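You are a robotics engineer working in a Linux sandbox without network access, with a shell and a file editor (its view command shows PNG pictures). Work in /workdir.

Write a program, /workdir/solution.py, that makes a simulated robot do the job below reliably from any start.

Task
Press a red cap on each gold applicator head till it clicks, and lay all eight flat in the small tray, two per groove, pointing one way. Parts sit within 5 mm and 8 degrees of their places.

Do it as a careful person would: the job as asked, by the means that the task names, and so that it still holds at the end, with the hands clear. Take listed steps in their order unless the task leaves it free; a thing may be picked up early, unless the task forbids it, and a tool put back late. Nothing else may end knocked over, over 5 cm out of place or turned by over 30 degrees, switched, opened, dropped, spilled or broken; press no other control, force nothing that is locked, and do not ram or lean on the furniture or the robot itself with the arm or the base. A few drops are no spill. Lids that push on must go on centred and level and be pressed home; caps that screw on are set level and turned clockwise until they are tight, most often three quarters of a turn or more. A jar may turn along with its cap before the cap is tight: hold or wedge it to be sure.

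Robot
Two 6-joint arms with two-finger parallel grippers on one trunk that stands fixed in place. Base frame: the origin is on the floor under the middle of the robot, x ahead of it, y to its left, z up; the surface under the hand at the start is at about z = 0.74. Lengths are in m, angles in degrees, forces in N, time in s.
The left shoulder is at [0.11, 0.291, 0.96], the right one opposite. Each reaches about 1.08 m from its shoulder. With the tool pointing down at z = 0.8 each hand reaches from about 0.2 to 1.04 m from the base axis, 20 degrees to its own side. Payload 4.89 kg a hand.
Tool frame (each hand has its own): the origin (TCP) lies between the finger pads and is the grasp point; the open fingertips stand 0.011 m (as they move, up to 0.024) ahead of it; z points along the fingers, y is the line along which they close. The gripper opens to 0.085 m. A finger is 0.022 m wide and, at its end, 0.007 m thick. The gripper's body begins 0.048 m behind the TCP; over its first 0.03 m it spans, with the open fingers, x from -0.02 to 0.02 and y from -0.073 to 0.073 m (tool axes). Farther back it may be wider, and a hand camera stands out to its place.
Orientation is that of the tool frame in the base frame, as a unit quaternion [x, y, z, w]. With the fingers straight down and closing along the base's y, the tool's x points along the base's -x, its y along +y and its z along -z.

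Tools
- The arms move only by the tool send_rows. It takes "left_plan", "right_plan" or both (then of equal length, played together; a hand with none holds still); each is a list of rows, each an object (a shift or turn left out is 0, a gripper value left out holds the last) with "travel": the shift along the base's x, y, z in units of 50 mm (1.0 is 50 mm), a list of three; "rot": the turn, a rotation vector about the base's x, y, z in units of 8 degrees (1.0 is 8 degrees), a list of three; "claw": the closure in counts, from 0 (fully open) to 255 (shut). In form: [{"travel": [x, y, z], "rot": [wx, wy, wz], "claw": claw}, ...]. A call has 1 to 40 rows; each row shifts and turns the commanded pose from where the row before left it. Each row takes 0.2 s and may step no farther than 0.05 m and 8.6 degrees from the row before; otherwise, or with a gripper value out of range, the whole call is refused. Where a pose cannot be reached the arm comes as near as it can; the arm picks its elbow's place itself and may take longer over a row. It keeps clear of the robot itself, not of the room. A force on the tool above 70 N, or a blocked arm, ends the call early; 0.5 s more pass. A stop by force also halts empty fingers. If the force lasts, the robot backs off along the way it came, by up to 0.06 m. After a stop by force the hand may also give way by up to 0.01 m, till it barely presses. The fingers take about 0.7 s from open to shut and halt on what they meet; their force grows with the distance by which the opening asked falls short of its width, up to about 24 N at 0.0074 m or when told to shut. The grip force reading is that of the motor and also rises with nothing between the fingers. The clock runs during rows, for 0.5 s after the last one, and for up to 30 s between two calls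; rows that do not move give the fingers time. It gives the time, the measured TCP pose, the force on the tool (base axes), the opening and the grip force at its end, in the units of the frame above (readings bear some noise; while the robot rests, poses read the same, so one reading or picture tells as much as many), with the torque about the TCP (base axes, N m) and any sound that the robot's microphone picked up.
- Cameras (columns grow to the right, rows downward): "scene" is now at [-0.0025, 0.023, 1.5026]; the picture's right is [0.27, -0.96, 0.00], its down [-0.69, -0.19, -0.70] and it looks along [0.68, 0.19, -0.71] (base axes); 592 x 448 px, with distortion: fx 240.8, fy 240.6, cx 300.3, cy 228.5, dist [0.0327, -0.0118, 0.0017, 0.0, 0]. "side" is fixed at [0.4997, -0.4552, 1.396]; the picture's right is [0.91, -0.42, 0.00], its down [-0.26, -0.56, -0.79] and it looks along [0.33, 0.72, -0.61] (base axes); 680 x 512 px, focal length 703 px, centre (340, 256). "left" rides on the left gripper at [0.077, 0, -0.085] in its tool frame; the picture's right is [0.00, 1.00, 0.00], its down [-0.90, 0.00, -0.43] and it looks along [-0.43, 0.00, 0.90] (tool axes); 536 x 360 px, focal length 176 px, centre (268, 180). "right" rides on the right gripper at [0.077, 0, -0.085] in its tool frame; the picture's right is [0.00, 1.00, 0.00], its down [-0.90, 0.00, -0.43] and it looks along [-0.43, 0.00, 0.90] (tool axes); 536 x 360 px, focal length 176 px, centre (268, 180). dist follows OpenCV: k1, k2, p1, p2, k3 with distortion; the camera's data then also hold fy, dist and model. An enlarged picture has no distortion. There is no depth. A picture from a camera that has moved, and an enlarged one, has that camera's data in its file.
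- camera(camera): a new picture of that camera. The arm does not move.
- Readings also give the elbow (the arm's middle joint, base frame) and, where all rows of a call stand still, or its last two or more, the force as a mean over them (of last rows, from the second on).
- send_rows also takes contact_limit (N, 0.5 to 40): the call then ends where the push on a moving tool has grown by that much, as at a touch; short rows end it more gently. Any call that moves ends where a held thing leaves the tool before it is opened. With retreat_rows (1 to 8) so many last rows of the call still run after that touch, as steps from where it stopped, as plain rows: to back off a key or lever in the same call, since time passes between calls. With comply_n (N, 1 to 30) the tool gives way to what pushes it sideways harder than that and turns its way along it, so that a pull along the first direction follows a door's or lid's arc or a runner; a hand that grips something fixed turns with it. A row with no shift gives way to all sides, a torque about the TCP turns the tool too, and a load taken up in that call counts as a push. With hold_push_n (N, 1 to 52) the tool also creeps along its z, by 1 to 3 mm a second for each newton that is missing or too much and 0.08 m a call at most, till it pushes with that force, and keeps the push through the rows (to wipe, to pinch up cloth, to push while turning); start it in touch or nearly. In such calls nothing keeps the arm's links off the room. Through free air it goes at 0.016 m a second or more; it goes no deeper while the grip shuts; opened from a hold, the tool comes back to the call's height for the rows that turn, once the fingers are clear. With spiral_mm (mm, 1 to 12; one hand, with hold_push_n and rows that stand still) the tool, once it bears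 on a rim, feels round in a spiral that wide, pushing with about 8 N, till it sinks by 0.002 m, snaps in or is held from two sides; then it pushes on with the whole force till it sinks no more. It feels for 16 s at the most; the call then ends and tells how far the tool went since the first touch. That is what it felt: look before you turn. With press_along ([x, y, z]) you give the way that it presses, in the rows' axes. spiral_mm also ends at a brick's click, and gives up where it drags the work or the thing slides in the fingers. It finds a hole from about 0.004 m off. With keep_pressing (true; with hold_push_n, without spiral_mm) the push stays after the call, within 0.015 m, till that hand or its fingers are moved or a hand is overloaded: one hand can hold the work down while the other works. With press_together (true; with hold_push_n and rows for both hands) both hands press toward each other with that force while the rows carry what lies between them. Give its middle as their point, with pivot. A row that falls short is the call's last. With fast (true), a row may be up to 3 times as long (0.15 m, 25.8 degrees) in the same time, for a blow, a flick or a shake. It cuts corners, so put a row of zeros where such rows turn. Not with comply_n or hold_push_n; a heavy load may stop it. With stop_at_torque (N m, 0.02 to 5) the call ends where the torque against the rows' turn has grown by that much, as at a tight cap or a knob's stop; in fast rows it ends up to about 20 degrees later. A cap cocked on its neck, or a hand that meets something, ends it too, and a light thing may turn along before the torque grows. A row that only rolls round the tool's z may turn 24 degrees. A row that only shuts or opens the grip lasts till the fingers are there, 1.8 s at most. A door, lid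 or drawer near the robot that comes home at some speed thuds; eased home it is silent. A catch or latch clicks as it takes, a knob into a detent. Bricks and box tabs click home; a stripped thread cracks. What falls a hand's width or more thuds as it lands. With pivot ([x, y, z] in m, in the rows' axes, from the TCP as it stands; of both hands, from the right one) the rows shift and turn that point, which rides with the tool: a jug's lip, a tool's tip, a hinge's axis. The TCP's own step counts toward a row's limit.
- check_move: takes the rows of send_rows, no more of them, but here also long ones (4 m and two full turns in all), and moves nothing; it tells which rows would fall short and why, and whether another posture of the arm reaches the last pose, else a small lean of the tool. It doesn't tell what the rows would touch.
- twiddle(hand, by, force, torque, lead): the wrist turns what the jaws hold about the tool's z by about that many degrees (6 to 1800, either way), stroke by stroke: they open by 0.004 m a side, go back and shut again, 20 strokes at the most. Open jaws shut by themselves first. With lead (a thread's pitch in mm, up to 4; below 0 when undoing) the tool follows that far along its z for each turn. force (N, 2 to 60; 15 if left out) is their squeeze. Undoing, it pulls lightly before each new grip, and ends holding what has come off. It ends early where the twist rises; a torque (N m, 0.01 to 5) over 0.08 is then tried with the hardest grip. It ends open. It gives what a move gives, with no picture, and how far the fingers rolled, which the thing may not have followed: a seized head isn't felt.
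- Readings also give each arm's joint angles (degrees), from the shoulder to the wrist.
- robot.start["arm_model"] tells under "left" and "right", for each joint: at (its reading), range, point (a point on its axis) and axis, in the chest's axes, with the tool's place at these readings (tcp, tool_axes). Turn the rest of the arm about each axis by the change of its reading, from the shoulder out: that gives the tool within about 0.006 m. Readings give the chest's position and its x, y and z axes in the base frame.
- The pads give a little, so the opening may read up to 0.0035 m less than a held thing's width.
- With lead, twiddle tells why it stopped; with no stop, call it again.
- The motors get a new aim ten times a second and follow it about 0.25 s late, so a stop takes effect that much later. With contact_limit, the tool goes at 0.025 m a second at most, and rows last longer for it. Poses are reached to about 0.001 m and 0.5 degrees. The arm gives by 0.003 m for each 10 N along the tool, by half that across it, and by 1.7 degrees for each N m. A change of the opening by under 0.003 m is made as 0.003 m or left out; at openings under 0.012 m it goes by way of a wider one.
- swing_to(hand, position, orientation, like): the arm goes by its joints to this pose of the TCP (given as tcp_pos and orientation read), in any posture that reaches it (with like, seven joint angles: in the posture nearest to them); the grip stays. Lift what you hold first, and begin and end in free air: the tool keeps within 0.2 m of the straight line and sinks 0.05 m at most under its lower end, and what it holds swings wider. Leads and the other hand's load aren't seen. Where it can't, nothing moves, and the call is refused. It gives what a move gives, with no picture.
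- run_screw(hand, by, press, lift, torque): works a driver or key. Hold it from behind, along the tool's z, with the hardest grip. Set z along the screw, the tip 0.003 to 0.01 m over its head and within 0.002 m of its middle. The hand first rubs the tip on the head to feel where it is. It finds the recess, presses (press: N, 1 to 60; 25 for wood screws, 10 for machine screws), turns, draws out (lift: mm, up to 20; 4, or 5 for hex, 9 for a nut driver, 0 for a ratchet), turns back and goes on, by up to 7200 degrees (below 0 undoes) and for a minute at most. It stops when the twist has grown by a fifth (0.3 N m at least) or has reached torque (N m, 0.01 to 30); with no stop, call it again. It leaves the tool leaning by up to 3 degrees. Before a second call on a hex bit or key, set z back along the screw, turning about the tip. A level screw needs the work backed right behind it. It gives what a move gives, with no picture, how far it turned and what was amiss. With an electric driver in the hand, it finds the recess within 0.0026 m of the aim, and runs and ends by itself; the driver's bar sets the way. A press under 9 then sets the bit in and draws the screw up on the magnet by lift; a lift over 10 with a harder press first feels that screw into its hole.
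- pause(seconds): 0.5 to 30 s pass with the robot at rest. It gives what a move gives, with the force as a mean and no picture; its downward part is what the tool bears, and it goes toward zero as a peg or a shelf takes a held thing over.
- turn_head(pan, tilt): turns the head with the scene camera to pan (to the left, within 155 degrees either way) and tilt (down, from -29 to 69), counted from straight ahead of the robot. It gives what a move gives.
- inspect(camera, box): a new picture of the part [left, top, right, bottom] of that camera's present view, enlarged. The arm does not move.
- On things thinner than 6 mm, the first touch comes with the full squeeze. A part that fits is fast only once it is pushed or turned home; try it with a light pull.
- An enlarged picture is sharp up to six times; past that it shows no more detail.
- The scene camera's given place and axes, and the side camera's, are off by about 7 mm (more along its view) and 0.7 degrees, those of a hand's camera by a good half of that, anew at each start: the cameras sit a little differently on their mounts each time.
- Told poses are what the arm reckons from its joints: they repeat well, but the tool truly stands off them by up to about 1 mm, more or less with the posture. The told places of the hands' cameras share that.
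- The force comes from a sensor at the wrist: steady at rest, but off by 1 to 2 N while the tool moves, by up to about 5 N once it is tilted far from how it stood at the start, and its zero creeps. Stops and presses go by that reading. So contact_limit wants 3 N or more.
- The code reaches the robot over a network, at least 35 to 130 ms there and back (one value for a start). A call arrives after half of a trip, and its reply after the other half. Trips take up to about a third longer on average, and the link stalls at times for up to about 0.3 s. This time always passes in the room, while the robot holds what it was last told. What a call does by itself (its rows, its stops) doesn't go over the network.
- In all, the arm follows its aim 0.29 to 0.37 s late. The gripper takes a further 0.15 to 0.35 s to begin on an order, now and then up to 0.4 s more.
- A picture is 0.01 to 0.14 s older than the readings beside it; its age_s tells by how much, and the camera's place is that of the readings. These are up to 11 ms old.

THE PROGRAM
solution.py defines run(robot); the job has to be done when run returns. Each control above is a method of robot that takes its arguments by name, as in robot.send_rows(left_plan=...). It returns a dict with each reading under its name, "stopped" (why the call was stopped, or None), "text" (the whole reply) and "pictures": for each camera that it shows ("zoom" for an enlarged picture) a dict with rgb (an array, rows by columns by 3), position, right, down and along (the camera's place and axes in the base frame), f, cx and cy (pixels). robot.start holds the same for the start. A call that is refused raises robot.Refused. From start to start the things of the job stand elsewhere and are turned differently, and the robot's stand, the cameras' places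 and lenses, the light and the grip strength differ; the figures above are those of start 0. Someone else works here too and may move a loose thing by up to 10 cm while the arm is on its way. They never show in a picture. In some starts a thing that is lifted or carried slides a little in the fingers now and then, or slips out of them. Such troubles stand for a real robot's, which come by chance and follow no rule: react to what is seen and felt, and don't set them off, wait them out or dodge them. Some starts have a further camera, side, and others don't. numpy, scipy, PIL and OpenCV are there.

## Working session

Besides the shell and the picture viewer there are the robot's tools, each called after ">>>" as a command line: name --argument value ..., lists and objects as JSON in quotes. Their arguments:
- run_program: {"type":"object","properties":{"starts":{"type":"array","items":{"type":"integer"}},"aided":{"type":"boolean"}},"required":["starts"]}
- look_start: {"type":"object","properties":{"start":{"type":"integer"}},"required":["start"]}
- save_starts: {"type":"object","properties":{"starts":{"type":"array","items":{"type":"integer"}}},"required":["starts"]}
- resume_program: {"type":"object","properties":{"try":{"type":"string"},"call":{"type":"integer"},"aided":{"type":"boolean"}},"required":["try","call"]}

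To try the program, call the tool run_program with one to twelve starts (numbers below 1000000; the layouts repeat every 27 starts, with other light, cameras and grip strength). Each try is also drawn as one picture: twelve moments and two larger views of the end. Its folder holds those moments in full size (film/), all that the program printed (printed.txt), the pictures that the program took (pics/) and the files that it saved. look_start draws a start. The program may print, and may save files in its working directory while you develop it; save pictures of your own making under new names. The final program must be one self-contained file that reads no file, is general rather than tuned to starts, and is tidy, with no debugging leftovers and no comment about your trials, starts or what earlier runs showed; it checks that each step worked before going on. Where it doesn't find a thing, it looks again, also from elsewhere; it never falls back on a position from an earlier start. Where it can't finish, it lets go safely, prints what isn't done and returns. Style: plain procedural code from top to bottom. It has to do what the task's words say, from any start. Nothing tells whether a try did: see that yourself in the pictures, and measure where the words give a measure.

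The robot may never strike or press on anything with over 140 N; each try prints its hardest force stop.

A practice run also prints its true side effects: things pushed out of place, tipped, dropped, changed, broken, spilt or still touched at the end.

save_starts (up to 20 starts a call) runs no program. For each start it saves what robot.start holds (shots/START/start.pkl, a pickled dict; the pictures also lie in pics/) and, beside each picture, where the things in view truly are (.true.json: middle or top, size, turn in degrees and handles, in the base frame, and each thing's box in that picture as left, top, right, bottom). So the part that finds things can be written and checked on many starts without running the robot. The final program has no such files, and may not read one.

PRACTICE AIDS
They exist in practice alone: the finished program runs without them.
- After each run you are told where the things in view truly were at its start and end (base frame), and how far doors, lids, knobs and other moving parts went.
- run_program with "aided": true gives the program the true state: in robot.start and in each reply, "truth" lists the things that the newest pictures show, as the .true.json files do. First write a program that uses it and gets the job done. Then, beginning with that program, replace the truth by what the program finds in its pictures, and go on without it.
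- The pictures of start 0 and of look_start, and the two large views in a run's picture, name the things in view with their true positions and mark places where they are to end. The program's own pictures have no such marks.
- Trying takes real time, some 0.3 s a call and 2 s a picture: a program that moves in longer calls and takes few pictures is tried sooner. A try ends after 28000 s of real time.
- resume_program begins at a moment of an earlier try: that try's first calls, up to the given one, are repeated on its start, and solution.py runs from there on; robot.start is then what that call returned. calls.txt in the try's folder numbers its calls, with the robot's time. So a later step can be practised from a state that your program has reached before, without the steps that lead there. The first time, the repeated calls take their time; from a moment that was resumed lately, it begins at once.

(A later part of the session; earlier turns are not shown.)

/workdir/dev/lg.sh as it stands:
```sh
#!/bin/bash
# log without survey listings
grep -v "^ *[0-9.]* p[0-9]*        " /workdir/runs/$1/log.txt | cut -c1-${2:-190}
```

>>> run_program --starts '[500,501,502,503,504,505,506,507,508,509,510,511]' --aided true

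```text
start 500: the program ran to its end; ended at 1902 s after 814 calls; force stops 0; side effects: none; picture: runs/022_start500/film.png
truly, at the start (base frame, m): small grooved tray middle [0.605, 0.266, 0.747], turned -84.0 degrees; gold applicator head middle [0.703, 0.502, 0.747], turned 115.0 degrees; gold applicator head middle [0.607, 0.087, 0.747], turned 151.0 degrees; gold applicator head middle [0.773, 0.341, 0.747], turned -61.0 degrees; gold applicator head middle [0.512, 0.129, 0.747], turned 128.0 degrees; gold applicator head middle [0.686, 0.407, 0.747], turned 44.0 degrees; gold applicator head middle [0.582, 0.433, 0.747], turned 13.0 degrees; gold applicator head middle [0.831, 0.253, 0.747], turned -151.0 degrees; gold applicator head middle [0.77, 0.105, 0.747], turned -155.0 degrees; red cap middle [0.683, 0.302, 0.752], turned 6.0 degrees; red cap middle [0.689, 0.248, 0.752], turned 6.0 degrees; red cap middle [0.629, 0.296, 0.752], turned 6.0 degrees; red cap middle [0.635, 0.239, 0.752], turned 6.0 degrees; red cap middle [0.575, 0.291, 0.752], turned 6.0 degrees; red cap middle [0.581, 0.236, 0.752], turned 6.0 degrees; red cap middle [0.522, 0.284, 0.752], turned 6.0 degrees
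truly, at the end (base frame, m): small grooved tray middle [0.605, 0.27, 0.747], turned -84.0 degrees; gold applicator head middle [0.688, 0.255, 0.752], turned 6.0 degrees; gold applicator head middle [0.634, 0.249, 0.752], turned 6.0 degrees; gold applicator head middle [0.527, 0.238, 0.752], turned 6.0 degrees; gold applicator head middle [0.629, 0.303, 0.752], turned 6.0 degrees; gold applicator head middle [0.575, 0.296, 0.752], turned 6.0 degrees; gold applicator head middle [0.58, 0.244, 0.752], turned 6.0 degrees; gold applicator head middle [0.521, 0.291, 0.752], turned 6.0 degrees; gold applicator head middle [0.682, 0.307, 0.752], turned 6.0 degrees; red cap middle [0.688, 0.248, 0.752], turned 6.0 degrees; red cap middle [0.522, 0.284, 0.752], turned 6.0 degrees; red cap middle [0.635, 0.242, 0.752], turned 6.0 degrees; red cap middle [0.683, 0.3, 0.752], turned 6.0 degrees; red cap middle [0.581, 0.237, 0.752], turned 6.0 degrees; red cap middle [0.629, 0.296, 0.752], turned 6.0 degrees; red cap middle [0.527, 0.231, 0.752], turned 6.0 degrees
Hitch: the part slipped out of the fingers
Hitch: the part slipped out of the fingers
Hitch: moving things aside has not helped
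Hitch: the part did not go down into its groove
Hitch: a pair is not where it was
Hitch: a head is not in its cap
Hitch: a cap is not where it was
Hitch: the part slipped out of the fingers
Hitch: moving things aside has not helped
Hitch: the grip on a head failed
Hitch: moving things aside has not helped
Hitch: the fingers met something on the way down
Hitch: the fingers met something on the way down
Hitch: moving things aside has not helped
Hitch: moving things aside has not helped
Hitch: the grip on a head failed
Hitch: the part slipped out of the fingers
All eight heads are capped and lie in the tray.

start 501: the program ran to its end; ended at 874 s after 402 calls; force stops 0; side effects: none; picture: runs/022_start501/film.png
truly, at the start (base frame, m): small grooved tray middle [0.709, 0.186, 0.747], turned -87.0 degrees; gold applicator head middle [0.619, 0.337, 0.747], turned 104.0 degrees; gold applicator head middle [0.808, 0.024, 0.747], turned 61.0 degrees; gold applicator head middle [0.637, 0.457, 0.747], turned 174.0 degrees; gold applicator head middle [0.544, 0.074, 0.747], turned -162.0 degrees; gold applicator head middle [0.837, 0.362, 0.747], turned -52.0 degrees; gold applicator head middle [0.87, 0.177, 0.747], turned 75.0 degrees; gold applicator head middle [0.548, 0.289, 0.747], turned -75.0 degrees; gold applicator head middle [0.552, 0.162, 0.747], turned -21.0 degrees; red cap middle [0.788, 0.218, 0.752], turned 3.0 degrees; red cap middle [0.792, 0.164, 0.752], turned 3.0 degrees; red cap middle [0.735, 0.215, 0.752], turned 3.0 degrees; red cap middle [0.738, 0.158, 0.752], turned 3.0 degrees; red cap middle [0.681, 0.213, 0.752], turned 3.0 degrees; red cap middle [0.684, 0.157, 0.752], turned 3.0 degrees; red cap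 middle [0.627, 0.208, 0.752], turned 3.0 degrees
truly, at the end (base frame, m): small grooved tray middle [0.708, 0.19, 0.747], turned -87.0 degrees; gold applicator head middle [0.787, 0.224, 0.752], turned 3.0 degrees; gold applicator head middle [0.625, 0.215, 0.752], turned -177.0 degrees; gold applicator head middle [0.733, 0.221, 0.752], turned 3.0 degrees; gold applicator head middle [0.736, 0.167, 0.752], turned 3.0 degrees; gold applicator head middle [0.79, 0.171, 0.752], turned 3.0 degrees; gold applicator head middle [0.682, 0.165, 0.752], turned 3.0 degrees; gold applicator head middle [0.679, 0.218, 0.752], turned 3.0 degrees; gold applicator head middle [0.628, 0.162, 0.752], turned 3.0 degrees; red cap middle [0.787, 0.217, 0.752], turned 3.0 degrees; red cap middle [0.79, 0.164, 0.752], turned 3.0 degrees; red cap middle [0.733, 0.214, 0.752], turned 3.0 degrees; red cap middle [0.737, 0.16, 0.752], turned 3.0 degrees; red cap middle [0.68, 0.211, 0.752], turned 3.0 degrees; red cap middle [0.683, 0.158, 0.752], turned 3.0 degrees; red cap middle [0.626, 0.208, 0.752], turned 3.0 degrees
Hitch: a head is not where it was
Hitch: the part slipped out of the fingers
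Hitch: the part slipped out of the fingers
Hitch: the part slipped out of the fingers
All eight heads are capped and lie in the tray.

start 502: the program ran to its end; ended at 893 s after 406 calls; force stops 0; side effects: none; picture: runs/022_start502/film.png
truly, at the start (base frame, m): small grooved tray middle [0.696, 0.18, 0.747], turned -90.0 degrees; gold applicator head middle [0.58, 0.053, 0.747], turned 5.0 degrees; gold applicator head middle [0.821, 0.049, 0.747], turned 175.0 degrees; gold applicator head middle [0.749, 0.382, 0.747], turned -82.0 degrees; gold applicator head middle [0.551, -0.037, 0.747], turned -127.0 degrees; gold applicator head middle [0.511, 0.203, 0.747], turned -147.0 degrees; gold applicator head middle [0.857, 0.235, 0.747], turned 75.0 degrees; gold applicator head middle [0.642, 0.328, 0.747], turned 148.0 degrees; gold applicator head middle [0.748, 0.0, 0.747], turned 50.0 degrees; red cap middle [0.777, 0.207, 0.752], turned 0.0 degrees; red cap middle [0.777, 0.153, 0.752], turned 0.0 degrees; red cap middle [0.723, 0.208, 0.752], turned 0.0 degrees; red cap middle [0.723, 0.15, 0.752], turned 0.0 degrees; red cap middle [0.669, 0.209, 0.752], turned 0.0 degrees; red cap middle [0.669, 0.152, 0.752], turned 0.0 degrees; red cap middle [0.615, 0.207, 0.752], turned 0.0 degrees
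truly, at the end (base frame, m): small grooved tray middle [0.696, 0.175, 0.747], turned -90.0 degrees; gold applicator head middle [0.616, 0.152, 0.753], turned 0.0 degrees; gold applicator head middle [0.669, 0.151, 0.752], turned 0.0 degrees; gold applicator head middle [0.777, 0.153, 0.752], turned 0.0 degrees; gold applicator head middle [0.615, 0.206, 0.752], turned 0.0 degrees; gold applicator head middle [0.669, 0.205, 0.752], turned 0.0 degrees; gold applicator head middle [0.723, 0.205, 0.752], turned 0.0 degrees; gold applicator head middle [0.777, 0.206, 0.752], turned 0.0 degrees; gold applicator head middle [0.723, 0.151, 0.752], turned 0.0 degrees; red cap middle [0.777, 0.199, 0.752], turned 0.0 degrees; red cap middle [0.777, 0.146, 0.752], turned 0.0 degrees; red cap middle [0.723, 0.197, 0.752], turned 0.0 degrees; red cap middle [0.723, 0.144, 0.752], turned 0.0 degrees; red cap middle [0.669, 0.198, 0.752], turned 0.0 degrees; red cap middle [0.669, 0.144, 0.752], turned 0.0 degrees; red cap middle [0.615, 0.199, 0.752], turned 0.0 degrees
Hitch: a head is not where it was
Hitch: the tray is not where it was
Hitch: the part slipped out of the fingers
All eight heads are capped and lie in the tray.

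start 503: the program ran to its end; ended at 1100 s after 487 calls; force stops 0; side effects: none; picture: runs/022_start503/film.png
truly, at the start (base frame, m): small grooved tray middle [0.846, 0.18, 0.747], turned -90.0 degrees; gold applicator head middle [0.688, 0.347, 0.747], turned -93.0 degrees; gold applicator head middle [0.815, 0.053, 0.747], turned 10.0 degrees; gold applicator head middle [0.694, 0.071, 0.747], turned -118.0 degrees; gold applicator head middle [0.687, 0.157, 0.747], turned 100.0 degrees; gold applicator head middle [0.79, 0.324, 0.747], turned 134.0 degrees; gold applicator head middle [0.955, 0.017, 0.747], turned 98.0 degrees; gold applicator head middle [1.006, 0.176, 0.747], turned -64.0 degrees; gold applicator head middle [1.014, 0.325, 0.747], turned 111.0 degrees; red cap middle [0.927, 0.207, 0.752], turned 0.0 degrees; red cap middle [0.927, 0.153, 0.752], turned 0.0 degrees; red cap middle [0.873, 0.208, 0.752], turned 0.0 degrees; red cap middle [0.873, 0.15, 0.752], turned 0.0 degrees; red cap middle [0.819, 0.209, 0.752], turned 0.0 degrees; red cap middle [0.819, 0.152, 0.752], turned 0.0 degrees; red cap middle [0.765, 0.207, 0.752], turned 0.0 degrees
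truly, at the end (base frame, m): small grooved tray middle [0.845, 0.177, 0.747], turned -89.0 degrees; gold applicator head middle [0.872, 0.208, 0.752], turned 1.0 degrees; gold applicator head middle [0.872, 0.154, 0.752], turned 1.0 degrees; gold applicator head middle [0.818, 0.152, 0.752], turned 1.0 degrees; gold applicator head middle [0.764, 0.206, 0.752], turned 0.0 degrees; gold applicator head middle [0.926, 0.155, 0.752], turned 1.0 degrees; gold applicator head middle [0.764, 0.153, 0.752], turned 1.0 degrees; gold applicator head middle [0.818, 0.205, 0.752], turned 1.0 degrees; gold applicator head middle [0.925, 0.208, 0.752], turned 1.0 degrees; red cap middle [0.926, 0.201, 0.752], turned 1.0 degrees; red cap middle [0.926, 0.147, 0.752], turned 1.0 degrees; red cap middle [0.872, 0.201, 0.752], turned 1.0 degrees; red cap middle [0.872, 0.147, 0.752], turned 1.0 degrees; red cap middle [0.818, 0.198, 0.752], turned 1.0 degrees; red cap middle [0.818, 0.145, 0.752], turned 1.0 degrees; red cap middle [0.764, 0.199, 0.752], turned 0.0 degrees
Hitch: moving things aside has not helped
Hitch: the part slipped out of the fingers
Hitch: the part slipped out of the fingers
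Hitch: the part slipped out of the fingers
Hitch: the part slipped out of the fingers
All eight heads are capped and lie in the tray.

start 504: the program ran to its end; ended at 948 s after 431 calls; force stops 0; side effects: none; picture: runs/022_start504/film.png
truly, at the start (base frame, m): small grooved tray middle [0.755, 0.162, 0.747], turned -92.0 degrees; gold applicator head middle [0.909, 0.149, 0.747], turned 164.0 degrees; gold applicator head middle [0.686, 0.028, 0.747], turned 92.0 degrees; gold applicator head middle [0.752, 0.388, 0.747], turned 90.0 degrees; gold applicator head middle [0.62, 0.026, 0.747], turned 63.0 degrees; gold applicator head middle [0.825, 0.289, 0.747], turned 80.0 degrees; gold applicator head middle [0.828, 0.012, 0.747], turned -19.0 degrees; gold applicator head middle [0.754, 0.316, 0.747], turned -126.0 degrees; gold applicator head middle [0.751, 0.031, 0.747], turned -4.0 degrees; red cap middle [0.837, 0.186, 0.752], turned -2.0 degrees; red cap middle [0.835, 0.132, 0.752], turned -2.0 degrees; red cap middle [0.783, 0.189, 0.752], turned -2.0 degrees; red cap middle [0.781, 0.131, 0.752], turned -2.0 degrees; red cap middle [0.729, 0.191, 0.752], turned -2.0 degrees; red cap middle [0.727, 0.135, 0.752], turned -2.0 degrees; red cap middle [0.675, 0.191, 0.752], turned -2.0 degrees
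truly, at the end (base frame, m): small grooved tray middle [0.755, 0.163, 0.747], turned -92.0 degrees; gold applicator head middle [0.729, 0.194, 0.752], turned -2.0 degrees; gold applicator head middle [0.727, 0.142, 0.752], turned -2.0 degrees; gold applicator head middle [0.783, 0.191, 0.752], turned -2.0 degrees; gold applicator head middle [0.675, 0.195, 0.752], turned -2.0 degrees; gold applicator head middle [0.835, 0.139, 0.752], turned -2.0 degrees; gold applicator head middle [0.673, 0.143, 0.752], turned 178.0 degrees; gold applicator head middle [0.837, 0.191, 0.752], turned -2.0 degrees; gold applicator head middle [0.781, 0.138, 0.752], turned -2.0 degrees; red cap middle [0.837, 0.184, 0.752], turned -2.0 degrees; red cap middle [0.835, 0.131, 0.752], turned -2.0 degrees; red cap middle [0.783, 0.184, 0.752], turned -2.0 degrees; red cap middle [0.781, 0.131, 0.752], turned -2.0 degrees; red cap middle [0.729, 0.187, 0.752], turned -2.0 degrees; red cap middle [0.727, 0.135, 0.752], turned -2.0 degrees; red cap middle [0.675, 0.188, 0.752], turned -2.0 degrees
Hitch: a pair is not where it was
Hitch: the tray is not where it was
Hitch: the part slipped out of the fingers
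Hitch: the part slipped out of the fingers
All eight heads are capped and lie in the tray.

start 505: the program ran to its end; ended at 1088 s after 504 calls; force stops 0; side effects: none; picture: runs/022_start505/film.png
truly, at the start (base frame, m): small grooved tray middle [0.755, 0.106, 0.747], turned -93.0 degrees; gold applicator head middle [0.861, 0.433, 0.747], turned 62.0 degrees; gold applicator head middle [0.769, -0.009, 0.747], turned -79.0 degrees; gold applicator head middle [0.947, 0.204, 0.747], turned -152.0 degrees; gold applicator head middle [0.781, -0.135, 0.747], turned -161.0 degrees; gold applicator head middle [0.82, 0.248, 0.747], turned -27.0 degrees; gold applicator head middle [0.679, 0.263, 0.747], turned 141.0 degrees; gold applicator head middle [0.937, 0.303, 0.747], turned 109.0 degrees; gold applicator head middle [0.866, -0.074, 0.747], turned -61.0 degrees; red cap middle [0.837, 0.129, 0.752], turned -3.0 degrees; red cap middle [0.835, 0.075, 0.752], turned -3.0 degrees; red cap middle [0.784, 0.132, 0.752], turned -3.0 degrees; red cap middle [0.781, 0.074, 0.752], turned -3.0 degrees; red cap middle [0.73, 0.135, 0.752], turned -3.0 degrees; red cap middle [0.727, 0.079, 0.752], turned -3.0 degrees; red cap middle [0.676, 0.136, 0.752], turned -3.0 degrees
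truly, at the end (base frame, m): small grooved tray middle [0.755, 0.103, 0.747], turned -93.0 degrees; gold applicator head middle [0.676, 0.137, 0.752], turned -3.0 degrees; gold applicator head middle [0.838, 0.129, 0.752], turned -3.0 degrees; gold applicator head middle [0.673, 0.084, 0.752], turned -3.0 degrees; gold applicator head middle [0.781, 0.078, 0.752], turned -3.0 degrees; gold applicator head middle [0.784, 0.131, 0.752], turned -3.0 degrees; gold applicator head middle [0.835, 0.074, 0.752], turned -3.0 degrees; gold applicator head middle [0.73, 0.134, 0.752], turned -3.0 degrees; gold applicator head middle [0.727, 0.08, 0.752], turned -3.0 degrees; red cap middle [0.834, 0.067, 0.752], turned -3.0 degrees; red cap middle [0.837, 0.122, 0.752], turned -3.0 degrees; red cap middle [0.783, 0.124, 0.752], turned -3.0 degrees; red cap middle [0.78, 0.071, 0.752], turned -3.0 degrees; red cap middle [0.729, 0.127, 0.752], turned -3.0 degrees; red cap middle [0.726, 0.073, 0.752], turned -3.0 degrees; red cap middle [0.676, 0.13, 0.752], turned -3.0 degrees
Hitch: the part slipped out of the fingers
Hitch: the tray is not where it was
Hitch: the part slipped out of the fingers
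Hitch: the part slipped out of the fingers
Hitch: the part slipped out of the fingers
Hitch: a pair is not where it was
All eight heads are capped and lie in the tray.

start 506: the program ran to its end; ended at 912 s after 430 calls; force stops 0; side effects: none; picture: runs/022_start506/film.png
truly, at the start (base frame, m): small grooved tray middle [0.746, 0.18, 0.747], turned -90.0 degrees; gold applicator head middle [0.933, 0.424, 0.747], turned 154.0 degrees; gold applicator head middle [0.904, 0.067, 0.747], turned -98.0 degrees; gold applicator head middle [0.751, 0.035, 0.747], turned -43.0 degrees; gold applicator head middle [0.771, 0.29, 0.747], turned -17.0 degrees; gold applicator head middle [0.923, 0.243, 0.747], turned -111.0 degrees; gold applicator head middle [0.68, 0.34, 0.747], turned 114.0 degrees; gold applicator head middle [0.889, 0.35, 0.747], turned 8.0 degrees; gold applicator head middle [0.67, 0.001, 0.747], turned -17.0 degrees; red cap middle [0.827, 0.207, 0.752], turned 0.0 degrees; red cap middle [0.827, 0.153, 0.752], turned 0.0 degrees; red cap middle [0.773, 0.208, 0.752], turned 0.0 degrees; red cap middle [0.773, 0.15, 0.752], turned 0.0 degrees; red cap middle [0.719, 0.209, 0.752], turned 0.0 degrees; red cap middle [0.719, 0.152, 0.752], turned 0.0 degrees; red cap middle [0.665, 0.207, 0.752], turned 0.0 degrees
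truly, at the end (base frame, m): small grooved tray middle [0.747, 0.184, 0.747], turned -90.0 degrees; gold applicator head middle [0.666, 0.214, 0.752], turned 0.0 degrees; gold applicator head middle [0.774, 0.16, 0.752], turned 0.0 degrees; gold applicator head middle [0.828, 0.162, 0.752], turned 0.0 degrees; gold applicator head middle [0.774, 0.213, 0.752], turned 0.0 degrees; gold applicator head middle [0.666, 0.161, 0.752], turned 0.0 degrees; gold applicator head middle [0.72, 0.213, 0.752], turned 0.0 degrees; gold applicator head middle [0.828, 0.214, 0.752], turned 0.0 degrees; gold applicator head middle [0.72, 0.16, 0.752], turned 0.0 degrees; red cap middle [0.828, 0.207, 0.752], turned 0.0 degrees; red cap middle [0.828, 0.155, 0.752], turned 0.0 degrees; red cap middle [0.774, 0.205, 0.752], turned 0.0 degrees; red cap middle [0.774, 0.153, 0.752], turned 0.0 degrees; red cap middle [0.72, 0.206, 0.752], turned 0.0 degrees; red cap middle [0.72, 0.153, 0.752], turned 0.0 degrees; red cap middle [0.666, 0.207, 0.752], turned 0.0 degrees
Hitch: a cap is not where it was
Hitch: the part slipped out of the fingers
Hitch: the part slipped out of the fingers
Hitch: a pair is not where it was
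All eight heads are capped and lie in the tray.

start 507: the program ran to its end; ended at 1042 s after 463 calls; force stops 0; side effects: none; picture: runs/022_start507/film.png
truly, at the start (base frame, m): small grooved tray middle [0.707, 0.242, 0.747], turned -92.0 degrees; gold applicator head middle [0.744, 0.515, 0.747], turned 102.0 degrees; gold applicator head middle [0.819, 0.117, 0.747], turned -151.0 degrees; gold applicator head middle [0.649, 0.431, 0.747], turned 154.0 degrees; gold applicator head middle [0.61, -0.055, 0.747], turned 104.0 degrees; gold applicator head middle [0.686, 0.119, 0.747], turned 10.0 degrees; gold applicator head middle [0.722, 0.382, 0.747], turned -99.0 degrees; gold applicator head middle [0.901, 0.261, 0.747], turned -130.0 degrees; gold applicator head middle [0.747, 0.082, 0.747], turned -115.0 degrees; red cap middle [0.789, 0.267, 0.752], turned -2.0 degrees; red cap middle [0.787, 0.213, 0.752], turned -2.0 degrees; red cap middle [0.735, 0.269, 0.752], turned -2.0 degrees; red cap middle [0.733, 0.211, 0.752], turned -2.0 degrees; red cap middle [0.681, 0.271, 0.752], turned -2.0 degrees; red cap middle [0.679, 0.215, 0.752], turned -2.0 degrees; red cap middle [0.627, 0.271, 0.752], turned -2.0 degrees
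truly, at the end (base frame, m): small grooved tray middle [0.707, 0.24, 0.747], turned -92.0 degrees; gold applicator head middle [0.627, 0.271, 0.752], turned -2.0 degrees; gold applicator head middle [0.789, 0.267, 0.752], turned -2.0 degrees; gold applicator head middle [0.681, 0.271, 0.752], turned -2.0 degrees; gold applicator head middle [0.68, 0.218, 0.753], turned -2.0 degrees; gold applicator head middle [0.625, 0.219, 0.752], turned 178.0 degrees; gold applicator head middle [0.735, 0.269, 0.752], turned -2.0 degrees; gold applicator head middle [0.787, 0.214, 0.752], turned -2.0 degrees; gold applicator head middle [0.733, 0.216, 0.752], turned 178.0 degrees; red cap middle [0.789, 0.26, 0.752], turned -2.0 degrees; red cap middle [0.787, 0.207, 0.752], turned -2.0 degrees; red cap middle [0.735, 0.262, 0.752], turned -2.0 degrees; red cap middle [0.733, 0.209, 0.752], turned -2.0 degrees; red cap middle [0.681, 0.264, 0.752], turned -2.0 degrees; red cap middle [0.68, 0.211, 0.753], turned -2.0 degrees; red cap middle [0.627, 0.264, 0.752], turned -2.0 degrees
Hitch: the tray is not where it was
Hitch: the part slipped out of the fingers
Hitch: the part slipped out of the fingers
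Hitch: the part slipped out of the fingers
Hitch: the part slipped out of the fingers
Hitch: a pair is not where it was
All eight heads are capped and lie in the tray.

start 508: the program ran to its end; ended at 1179 s after 510 calls; force stops 0; side effects: none; picture: runs/022_start508/film.png
truly, at the start (base frame, m): small grooved tray middle [0.446, 0.18, 0.747], turned -90.0 degrees; gold applicator head middle [0.428, 0.311, 0.747], turned 160.0 degrees; gold applicator head middle [0.62, 0.182, 0.747], turned -126.0 degrees; gold applicator head middle [0.525, 0.442, 0.747], turned 7.0 degrees; gold applicator head middle [0.452, 0.048, 0.747], turned 50.0 degrees; gold applicator head middle [0.304, 0.073, 0.747], turned -72.0 degrees; gold applicator head middle [0.597, 0.326, 0.747], turned 51.0 degrees; gold applicator head middle [0.422, 0.434, 0.747], turned -7.0 degrees; gold applicator head middle [0.455, -0.13, 0.747], turned 13.0 degrees; red cap middle [0.527, 0.207, 0.752], turned 0.0 degrees; red cap middle [0.527, 0.153, 0.752], turned 0.0 degrees; red cap middle [0.473, 0.208, 0.752], turned 0.0 degrees; red cap middle [0.473, 0.15, 0.752], turned 0.0 degrees; red cap middle [0.419, 0.209, 0.752], turned 0.0 degrees; red cap middle [0.419, 0.152, 0.752], turned 0.0 degrees; red cap middle [0.365, 0.207, 0.752], turned 0.0 degrees
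truly, at the end (base frame, m): small grooved tray middle [0.445, 0.184, 0.747], turned -90.0 degrees; gold applicator head middle [0.472, 0.213, 0.752], turned 0.0 degrees; gold applicator head middle [0.364, 0.161, 0.752], turned 0.0 degrees; gold applicator head middle [0.364, 0.214, 0.752], turned 0.0 degrees; gold applicator head middle [0.526, 0.161, 0.752], turned 0.0 degrees; gold applicator head middle [0.418, 0.162, 0.752], turned 0.0 degrees; gold applicator head middle [0.526, 0.215, 0.752], turned 0.0 degrees; gold applicator head middle [0.418, 0.214, 0.752], turned 0.0 degrees; gold applicator head middle [0.472, 0.16, 0.752], turned 0.0 degrees; red cap middle [0.526, 0.208, 0.752], turned 0.0 degrees; red cap middle [0.526, 0.154, 0.752], turned 0.0 degrees; red cap middle [0.472, 0.206, 0.752], turned 0.0 degrees; red cap middle [0.472, 0.153, 0.752], turned 0.0 degrees; red cap middle [0.418, 0.207, 0.752], turned 0.0 degrees; red cap middle [0.418, 0.155, 0.752], turned 0.0 degrees; red cap middle [0.364, 0.207, 0.752], turned 0.0 degrees
Hitch: the part slipped out of the fingers
Hitch: the tray is not where it was
Hitch: the part slipped out of the fingers
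Hitch: the part did not go down into its groove
Hitch: the part slipped out of the fingers
Hitch: the part slipped out of the fingers
Hitch: a head is not in its cap
All eight heads are capped and lie in the tray.

start 509: the program ran to its end; ended at 1000 s after 489 calls; force stops 0; side effects: none; picture: runs/022_start509/film.png
truly, at the start (base frame, m): small grooved tray middle [0.646, 0.23, 0.747], turned -90.0 degrees; gold applicator head middle [0.496, 0.329, 0.747], turned -94.0 degrees; gold applicator head middle [0.819, 0.225, 0.747], turned 89.0 degrees; gold applicator head middle [0.733, 0.468, 0.747], turned 108.0 degrees; gold applicator head middle [0.775, 0.108, 0.747], turned 104.0 degrees; gold applicator head middle [0.805, 0.333, 0.747], turned 101.0 degrees; gold applicator head middle [0.757, 0.39, 0.747], turned -108.0 degrees; gold applicator head middle [0.505, 0.389, 0.747], turned -3.0 degrees; gold applicator head middle [0.621, 0.016, 0.747], turned -19.0 degrees; red cap middle [0.727, 0.257, 0.752], turned 0.0 degrees; red cap middle [0.727, 0.203, 0.752], turned 0.0 degrees; red cap middle [0.673, 0.258, 0.752], turned 0.0 degrees; red cap middle [0.673, 0.2, 0.752], turned 0.0 degrees; red cap middle [0.619, 0.259, 0.752], turned 0.0 degrees; red cap middle [0.619, 0.202, 0.752], turned 0.0 degrees; red cap middle [0.565, 0.257, 0.752], turned 0.0 degrees
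truly, at the end (base frame, m): small grooved tray middle [0.647, 0.232, 0.747], turned -91.0 degrees; gold applicator head middle [0.62, 0.208, 0.752], turned -1.0 degrees; gold applicator head middle [0.566, 0.209, 0.752], turned -1.0 degrees; gold applicator head middle [0.566, 0.262, 0.752], turned -1.0 degrees; gold applicator head middle [0.674, 0.207, 0.752], turned -1.0 degrees; gold applicator head middle [0.62, 0.262, 0.752], turned 179.0 degrees; gold applicator head middle [0.728, 0.261, 0.752], turned -1.0 degrees; gold applicator head middle [0.674, 0.261, 0.752], turned -1.0 degrees; gold applicator head middle [0.728, 0.208, 0.752], turned -1.0 degrees; red cap middle [0.728, 0.254, 0.752], turned -1.0 degrees; red cap middle [0.727, 0.2, 0.752], turned -1.0 degrees; red cap middle [0.674, 0.254, 0.752], turned -1.0 degrees; red cap middle [0.673, 0.2, 0.752], turned -1.0 degrees; red cap middle [0.62, 0.255, 0.752], turned -1.0 degrees; red cap middle [0.62, 0.201, 0.752], turned -1.0 degrees; red cap middle [0.566, 0.255, 0.752], turned -1.0 degrees
Hitch: moving things aside has not helped
Hitch: the part slipped out of the fingers
Hitch: the part slipped out of the fingers
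Hitch: the part slipped out of the fingers
Hitch: the part slipped out of the fingers
Hitch: a head is not where it was
All eight heads are capped and lie in the tray.

start 510: the program ran to its end; ended at 1223 s after 561 calls; force stops 0; side effects: none; picture: runs/022_start510/film.png
truly, at the start (base frame, m): small grooved tray middle [0.746, 0.28, 0.747], turned -90.0 degrees; gold applicator head middle [0.897, 0.425, 0.747], turned -83.0 degrees; gold applicator head middle [0.618, 0.467, 0.747], turned 65.0 degrees; gold applicator head middle [0.731, 0.432, 0.747], turned 70.0 degrees; gold applicator head middle [0.65, 0.139, 0.747], turned -43.0 degrees; gold applicator head middle [0.59, 0.339, 0.747], turned 128.0 degrees; gold applicator head middle [0.854, 0.154, 0.747], turned 102.0 degrees; gold applicator head middle [0.832, 0.395, 0.747], turned -128.0 degrees; gold applicator head middle [0.746, 0.043, 0.747], turned -131.0 degrees; red cap middle [0.827, 0.307, 0.752], turned 0.0 degrees; red cap middle [0.827, 0.253, 0.752], turned 0.0 degrees; red cap middle [0.773, 0.308, 0.752], turned 0.0 degrees; red cap middle [0.773, 0.25, 0.752], turned 0.0 degrees; red cap middle [0.719, 0.309, 0.752], turned 0.0 degrees; red cap middle [0.719, 0.252, 0.752], turned 0.0 degrees; red cap middle [0.665, 0.307, 0.752], turned 0.0 degrees
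truly, at the end (base frame, m): small grooved tray middle [0.747, 0.285, 0.747], turned -90.0 degrees; gold applicator head middle [0.666, 0.315, 0.752], turned 0.0 degrees; gold applicator head middle [0.774, 0.261, 0.752], turned 0.0 degrees; gold applicator head middle [0.828, 0.262, 0.752], turned 0.0 degrees; gold applicator head middle [0.72, 0.261, 0.752], turned 0.0 degrees; gold applicator head middle [0.72, 0.314, 0.752], turned 0.0 degrees; gold applicator head middle [0.828, 0.314, 0.752], turned 0.0 degrees; gold applicator head middle [0.666, 0.261, 0.752], turned 0.0 degrees; gold applicator head middle [0.774, 0.314, 0.752], turned 0.0 degrees; red cap middle [0.828, 0.255, 0.752], turned 0.0 degrees; red cap middle [0.774, 0.307, 0.752], turned 0.0 degrees; red cap middle [0.774, 0.254, 0.752], turned 0.0 degrees; red cap middle [0.828, 0.307, 0.752], turned 0.0 degrees; red cap middle [0.72, 0.307, 0.752], turned 0.0 degrees; red cap middle [0.72, 0.254, 0.752], turned 0.0 degrees; red cap middle [0.666, 0.307, 0.752], turned 0.0 degrees
Hitch: the part slipped out of the fingers
Hitch: a head is not where it was
Hitch: the part slipped out of the fingers
Hitch: the fingers met something on the way down
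Hitch: what lies there does not look like a head
Hitch: the tray is not where it was
Hitch: the part slipped out of the fingers
Hitch: a pair is not where it was
All eight heads are capped and lie in the tray.

start 511: the program ran to its end; ended at 1128 s after 518 calls; force stops 0; side effects: none; picture: runs/022_start511/film.png
truly, at the start (base frame, m): small grooved tray middle [0.746, 0.18, 0.747], turned -90.0 degrees; gold applicator head middle [0.587, 0.215, 0.747], turned 102.0 degrees; gold applicator head middle [0.6, 0.319, 0.747], turned -27.0 degrees; gold applicator head middle [0.811, 0.361, 0.747], turned -85.0 degrees; gold applicator head middle [0.692, 0.064, 0.747], turned 114.0 degrees; gold applicator head middle [0.73, 0.344, 0.747], turned 81.0 degrees; gold applicator head middle [0.638, -0.016, 0.747], turned 31.0 degrees; gold applicator head middle [0.935, 0.207, 0.747], turned 5.0 degrees; gold applicator head middle [0.821, 0.043, 0.747], turned -24.0 degrees; red cap middle [0.827, 0.207, 0.752], turned 0.0 degrees; red cap middle [0.827, 0.153, 0.752], turned 0.0 degrees; red cap middle [0.773, 0.208, 0.752], turned 0.0 degrees; red cap middle [0.773, 0.15, 0.752], turned 0.0 degrees; red cap middle [0.719, 0.209, 0.752], turned 0.0 degrees; red cap middle [0.719, 0.152, 0.752], turned 0.0 degrees; red cap middle [0.665, 0.207, 0.752], turned 0.0 degrees
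truly, at the end (base frame, m): small grooved tray middle [0.746, 0.182, 0.747], turned -90.0 degrees; gold applicator head middle [0.719, 0.158, 0.752], turned 0.0 degrees; gold applicator head middle [0.719, 0.211, 0.752], turned 0.0 degrees; gold applicator head middle [0.827, 0.212, 0.752], turned 0.0 degrees; gold applicator head middle [0.665, 0.158, 0.752], turned 0.0 degrees; gold applicator head middle [0.773, 0.212, 0.752], turned 0.0 degrees; gold applicator head middle [0.773, 0.158, 0.752], turned -180.0 degrees; gold applicator head middle [0.665, 0.21, 0.752], turned 0.0 degrees; gold applicator head middle [0.827, 0.159, 0.752], turned 0.0 degrees; red cap middle [0.827, 0.205, 0.752], turned 0.0 degrees; red cap middle [0.827, 0.152, 0.752], turned 0.0 degrees; red cap middle [0.773, 0.205, 0.752], turned 0.0 degrees; red cap middle [0.773, 0.151, 0.752], turned 0.0 degrees; red cap middle [0.719, 0.204, 0.752], turned 0.0 degrees; red cap middle [0.719, 0.151, 0.752], turned 0.0 degrees; red cap middle [0.665, 0.203, 0.752], turned 0.0 degrees
Hitch: the part slipped out of the fingers
Hitch: a head is not in its cap
Hitch: the part slipped out of the fingers
Hitch: the part slipped out of the fingers
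Hitch: the part slipped out of the fingers
All eight heads are capped and lie in the tray.
```

```bash
cd /workdir; for r in runs/012_*; do echo -n "$r: "; grep "  tray tray" $r/log.txt | sed -E 's/.*moved \[([^]]*)\].*/\1/' | awk '{printf "%s ", $2; s+=$2} END {print " sum",s}'; done; bash dev/lg.sh 012_start108 170 | sed -n 1,75p
```

```text
runs/012_start1001: -1.3 -0.3 -0.3 -0.1 -0.4 0.3 0.3 -0.5  sum -2.3
runs/012_start108: -0. 0.7 -0.3 0.3 0.6 0.3 0.4 0.2  sum 2.2
runs/012_start113: -0.7 0.9 -1.2 0.2 -0.3 0.6 0.1 0.6  sum 0.2
runs/012_start116: 1.9 -0.2 0.8 0.5 0.1 0.4 0.1 0.5  sum 4.1
runs/012_start122: 0.2 -0.2 0.8 0. 0.7 0.4 1. 0.2  sum 3.1
runs/012_start128: 1.9 0.1 0.9 1. -0.3 0.2 -0.3 1.  sum 4.5
runs/012_start129: -0.7 0.8 -0.7 0.5 0.7 0. -0.5 -0.5  sum -0.4
runs/012_start131: 0.3 0.5 -0.9 0.5 1.2 0.1 0.7 -0.3  sum 2.1
runs/012_start132: 0.3 0. -0.1 0. 0.1 0.3 0.7 0.2  sum 1.5
runs/012_start133: 1.5 -0.1 1.7 -0. -0. 0.4 0.1 0.3  sum 3.9
runs/012_start5003: -0.3 0.9 0.1 0.8 0.7 0.3 0.6 0.2  sum 3.3
runs/012_start77777: -0.6 0.4 -1.7 0.2 -1.3 0.3 -0.7 0.7  sum -2.7
   6.3 p001 seek tray[671.7 226.4 740. ] yaw 0.6 up 1.00 out 0.0 err 0.81
  15.2 p001    descend missing 7.6 err [ 0.5 -0.5  7.6] F [0.5, 0.3, 1.0]
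  15.2 p001 table 739.6
  39.0 p009 calibrated [2.12, -1.5, 4.8, -0.27, 0.12, -0.17] tray[671.3 230.5 739.6] yaw 1.2 up 1.00 out 0.0 err inf cpu 0.6
  51.6 p018 SURVEY tray[671.4 230.8 739.6] yaw 1.1 up 1.00 out 0.0 err 0.20 wall [  0. 100.] 0.684 {'head': 8, 'cap': 8, 'pair': 0} cpu 3.3
  51.6 p018 MOVE_ASIDE cap[753.  206.  751.6] yaw -89.1 up 1.00 out 0.0 err 0.15 groove
  55.5 p019   examine cap[753.2 205.8 751.6] yaw -88.8 up 1.00 out 0.0 err 0.22 groove moved [ 0.2 -0.3  0. ] 0.3  
  55.5 p019   grasp cost 16.7 open 47.5 lean [-0.1  5. ] roll 7 room 77 q7 7.1
  58.8 p019    descend missing -0.1 err [-0.1 -0.6 -0.1] F [0.5, 0.6, 0.9]
  61.0 p019    gap asked 36.5 got 42.6 force 19.9
  68.3 p019    descend missing 2.6 err [ 0.1 -0.8  2.6] F [0.4, -0.1, 1.7]
  69.7 p019    gap asked 54.6 got 54.0 force 0.1
  69.7 p019   put cap[844.  228.  748.6] yaw -89.0 up 1.00 out 0.0 err 0.22
  69.7 p019 CHECK_CAP cap[844.  228.  748.6] yaw -89.0 up 1.00 out 0.0 err 0.22 table
  73.9 p020   examine cap[843.7 228.1 748.6] yaw -88.9 up 1.00 out 0.0 err 0.08 table moved [-0.3  0.1  0. ] 0.1 mouth 
  73.9 p020 INSERT head[876.2 149.7 746.4] yaw 19.2 up 0.99 out 0.0 err 0.22 table
  77.9 p021   examine head[876.7 149.6 746.4] yaw 19.3 up 0.99 out 0.0 err 0.11 table moved [ 0.5 -0.1  0. ] 0.1  
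  77.9 p021   grasp cost 4.4 open 45.0 lean [-1.7  4.7] roll 29 room 25 q7 28.4
  81.6 p021    descend missing 0.7 err [0.7 0.  0.7] F [-0.2, 0.3, 0.5]
  83.6 p021    gap asked 25.5 got 30.8 force 19.4
  88.2 p022   hold head slide [-0.2 -0.1 -0. ] turn [-0. -0.  0.] errs [0.19, 0.17] 
  93.5 p022    descend missing 4.3 err [-0.5 -0.6  4.3] F [-0.1, -0.2, 0.9]
  98.3 p022    gap asked 40.8 got 39.9 force 0.0
  98.3 p022 SQUEEZE pair[843.8 226.4 748.6] yaw -88.9 up 1.00 out 4.0 err inf table
 102.5 p023   examine pair[844.4 225.8 748.6] yaw -89.7 up 1.00 out 6.5 err 0.15 table moved [ 0.6 -0.6  0. ] 0.9  
 102.5 p023   grasp cost 0.0 open 70.5 lean [ 0. -0.] roll 5 room 56 q7 5.6
 106.3 p023    descend missing 0.1 err [0.5 0.3 0.1] F [0.6, 0.8, 0.7]
 112.1 p023    send None ['heard: snap']
 112.1 p023    gap asked 0.0 got 50.5 force 33.3
 113.5 p023    gap asked 62.5 got 62.7 force 0.1
 113.5 p023 MOVE_ASIDE cap[751.9 260.4 751.6] yaw -88.9 up 1.00 out 0.0 err 0.10 groove
 115.9 p024   examine cap[752.4 260.3 751.6] yaw -88.8 up 1.00 out 0.0 err 0.34 groove moved [ 0.5 -0.1  0. ] 0.1  
 115.9 p024   grasp cost 6.0 open 56.0 lean [ 0. -0.] roll 3 room 72 q7 3.2
 119.2 p024    descend missing -0.2 err [ 0.  -0.5 -0.2] F [0.3, 0.1, 0.5]
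 121.3 p024    gap asked 36.5 got 42.6 force 19.5
 128.5 p024    descend missing 2.7 err [0.3 0.7 2.7] F [-0.1, 0.6, 0.7]
 129.9 p024    gap asked 54.6 got 54.0 force 0.1
 129.9 p024   put cap[688.  384.  748.6] yaw -89.0 up 1.00 out 0.0 err 0.34
 129.9 p024 LAY pair[844.4 225.8 748.6] yaw -89.7 up 1.00 out 0.0 err 0.15 table
 133.7 p025   examine pair[844.6 226.8 748.6] yaw -90.2 up 1.00 out 0.0 err 0.10 table moved [0.2 1.1 0. ] 0.4  
 133.7 p025   grasp cost 0.0 open 45.0 lean [ 0. -0.] roll 94 room 38 q7 94.7
 137.3 p025    descend missing 0.1 err [-0.   0.5  0.1] F [0.5, 0.5, 0.8]
 138.9 p025    gap asked 25.5 got 30.8 force 19.1
 141.3 p026   tray tray[671.  230.8 739.6] yaw 1.2 up 1.00 out 0.0 err 0.20 moved [-0.4 -0.   0. ] 0.05 
 141.3 p027   hold pair slide [0.3 0.2 0. ] turn [-0. -0. -0.] errs [0.14, 0.12] 
 145.1 p027    descend missing 0.0 err [0.1 0.1 0. ] F [0.2, 0.2, 0.4]
 146.5 p027    gap asked 38.8 got 38.4 force 0.0
 148.0 p028   examine pair[752.8 206.7 751.6] yaw -88.9 up 1.00 out 0.0 err 0.10 placed moved [0.2 0.6 0. ] 0.1  
 148.0 p028 CHECK_CAP cap[688.  384.  748.6] yaw -89.0 up 1.00 out 0.0 err 0.34 table
 150.3 p029   examine cap[688.  385.3 748.6] yaw -89.2 up 1.00 out 0.0 err 0.13 table moved [-0.   1.3  0. ] 0.2 mouth 
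 150.3 p029 INSERT head[769.  377.8 746.4] yaw -24.2 up 0.99 out 0.0 err 0.25 table
 153.3 p030   examine head[768.4 377.4 746.4] yaw -24.4 up 0.99 out 0.0 err 0.11 table moved [-0.6 -0.4  0. ] 0.2  
 153.3 p030   grasp cost 0.4 open 45.0 lean [2.1 4.6] roll 148 room 54 q7 148.6
 157.0 p030    descend missing -0.1 err [ 0.3  0.1 -0.1] F [-0.2, 0.6, 0.7]
 158.4 p030    gap asked 25.5 got 31.2 force 18.9
 161.9 p031   hold head slide [-0.5  0.3 -0. ] turn [ 0. -0. -0.] errs [0.11, 0.1] 
 161.9 p032   examine cap[687.6 385.3 748.6] yaw -89.2 up 1.00 out 0.0 err 0.09 table moved [-0.3 -0.1  0. ] 0.0 mouth 
 167.2 p032    descend missing 4.8 err [0.4 0.3 4.8] F [0.4, 0.8, 0.6]
 172.2 p032    gap asked 40.8 got 40.7 force 0.1
 172.2 p032 SQUEEZE pair[687.6 383.6 748.6] yaw -89.2 up 1.00 out 4.0 err inf table
 176.2 p033   examine pair[687.3 378.8 748.6] yaw -88.8 up 1.00 out 11.8 err 0.17 table moved [-0.3 -4.8  0. ] 0.4  
 176.2 p033   grasp cost 0.0 open 75.8 lean [ 0. -0.] roll -7 room 55 q7 -8.4
 177.9 p033    gap asked 75.8 got 76.0 force 0.0
 181.7 p033    descend missing 0.6 err [ 0.4 -0.3  0.6] F [0.3, 0.2, 0.4]
 187.4 p033    send None ['heard: snap']
 187.4 p033    gap asked 0.0 got 50.5 force 33.0
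 188.8 p033    gap asked 62.5 got 62.3 force 0.3
 188.8 p033 LAY pair[687.3 378.8 748.6] yaw -88.8 up 1.00 out 0.0 err 0.17 table
 193.0 p034   examine pair[686.7 379.  748.6] yaw -88.9 up 1.00 out 0.0 err 0.12 table moved [-0.6  0.3  0. ] 0.2  
 193.0 p034   grasp cost 0.0 open 45.0 lean [ 0. -0.] roll -97 room 65 q7 -97.2
 196.7 p034    descend missing -0.1 err [-0.  -0.5 -0.1] F [0.2, 0.5, 0.5]
 198.7 p034    gap asked 25.5 got 30.8 force 18.7
 201.3 p035   tray tray[670.8 231.5 739.6] yaw 1.3 up 1.00 out 0.0 err 0.28 moved [-0.2  0.7  0. ] 0.07 
 201.3 p036   hold pair slide [-0.3  0.3  0. ] turn [0. 0. 0.] errs [0.3, 0.18] 
 205.1 p036    descend missing 0.7 err [0.7 0.9 0.7] F [0.2, 0.4, 0.6]
```

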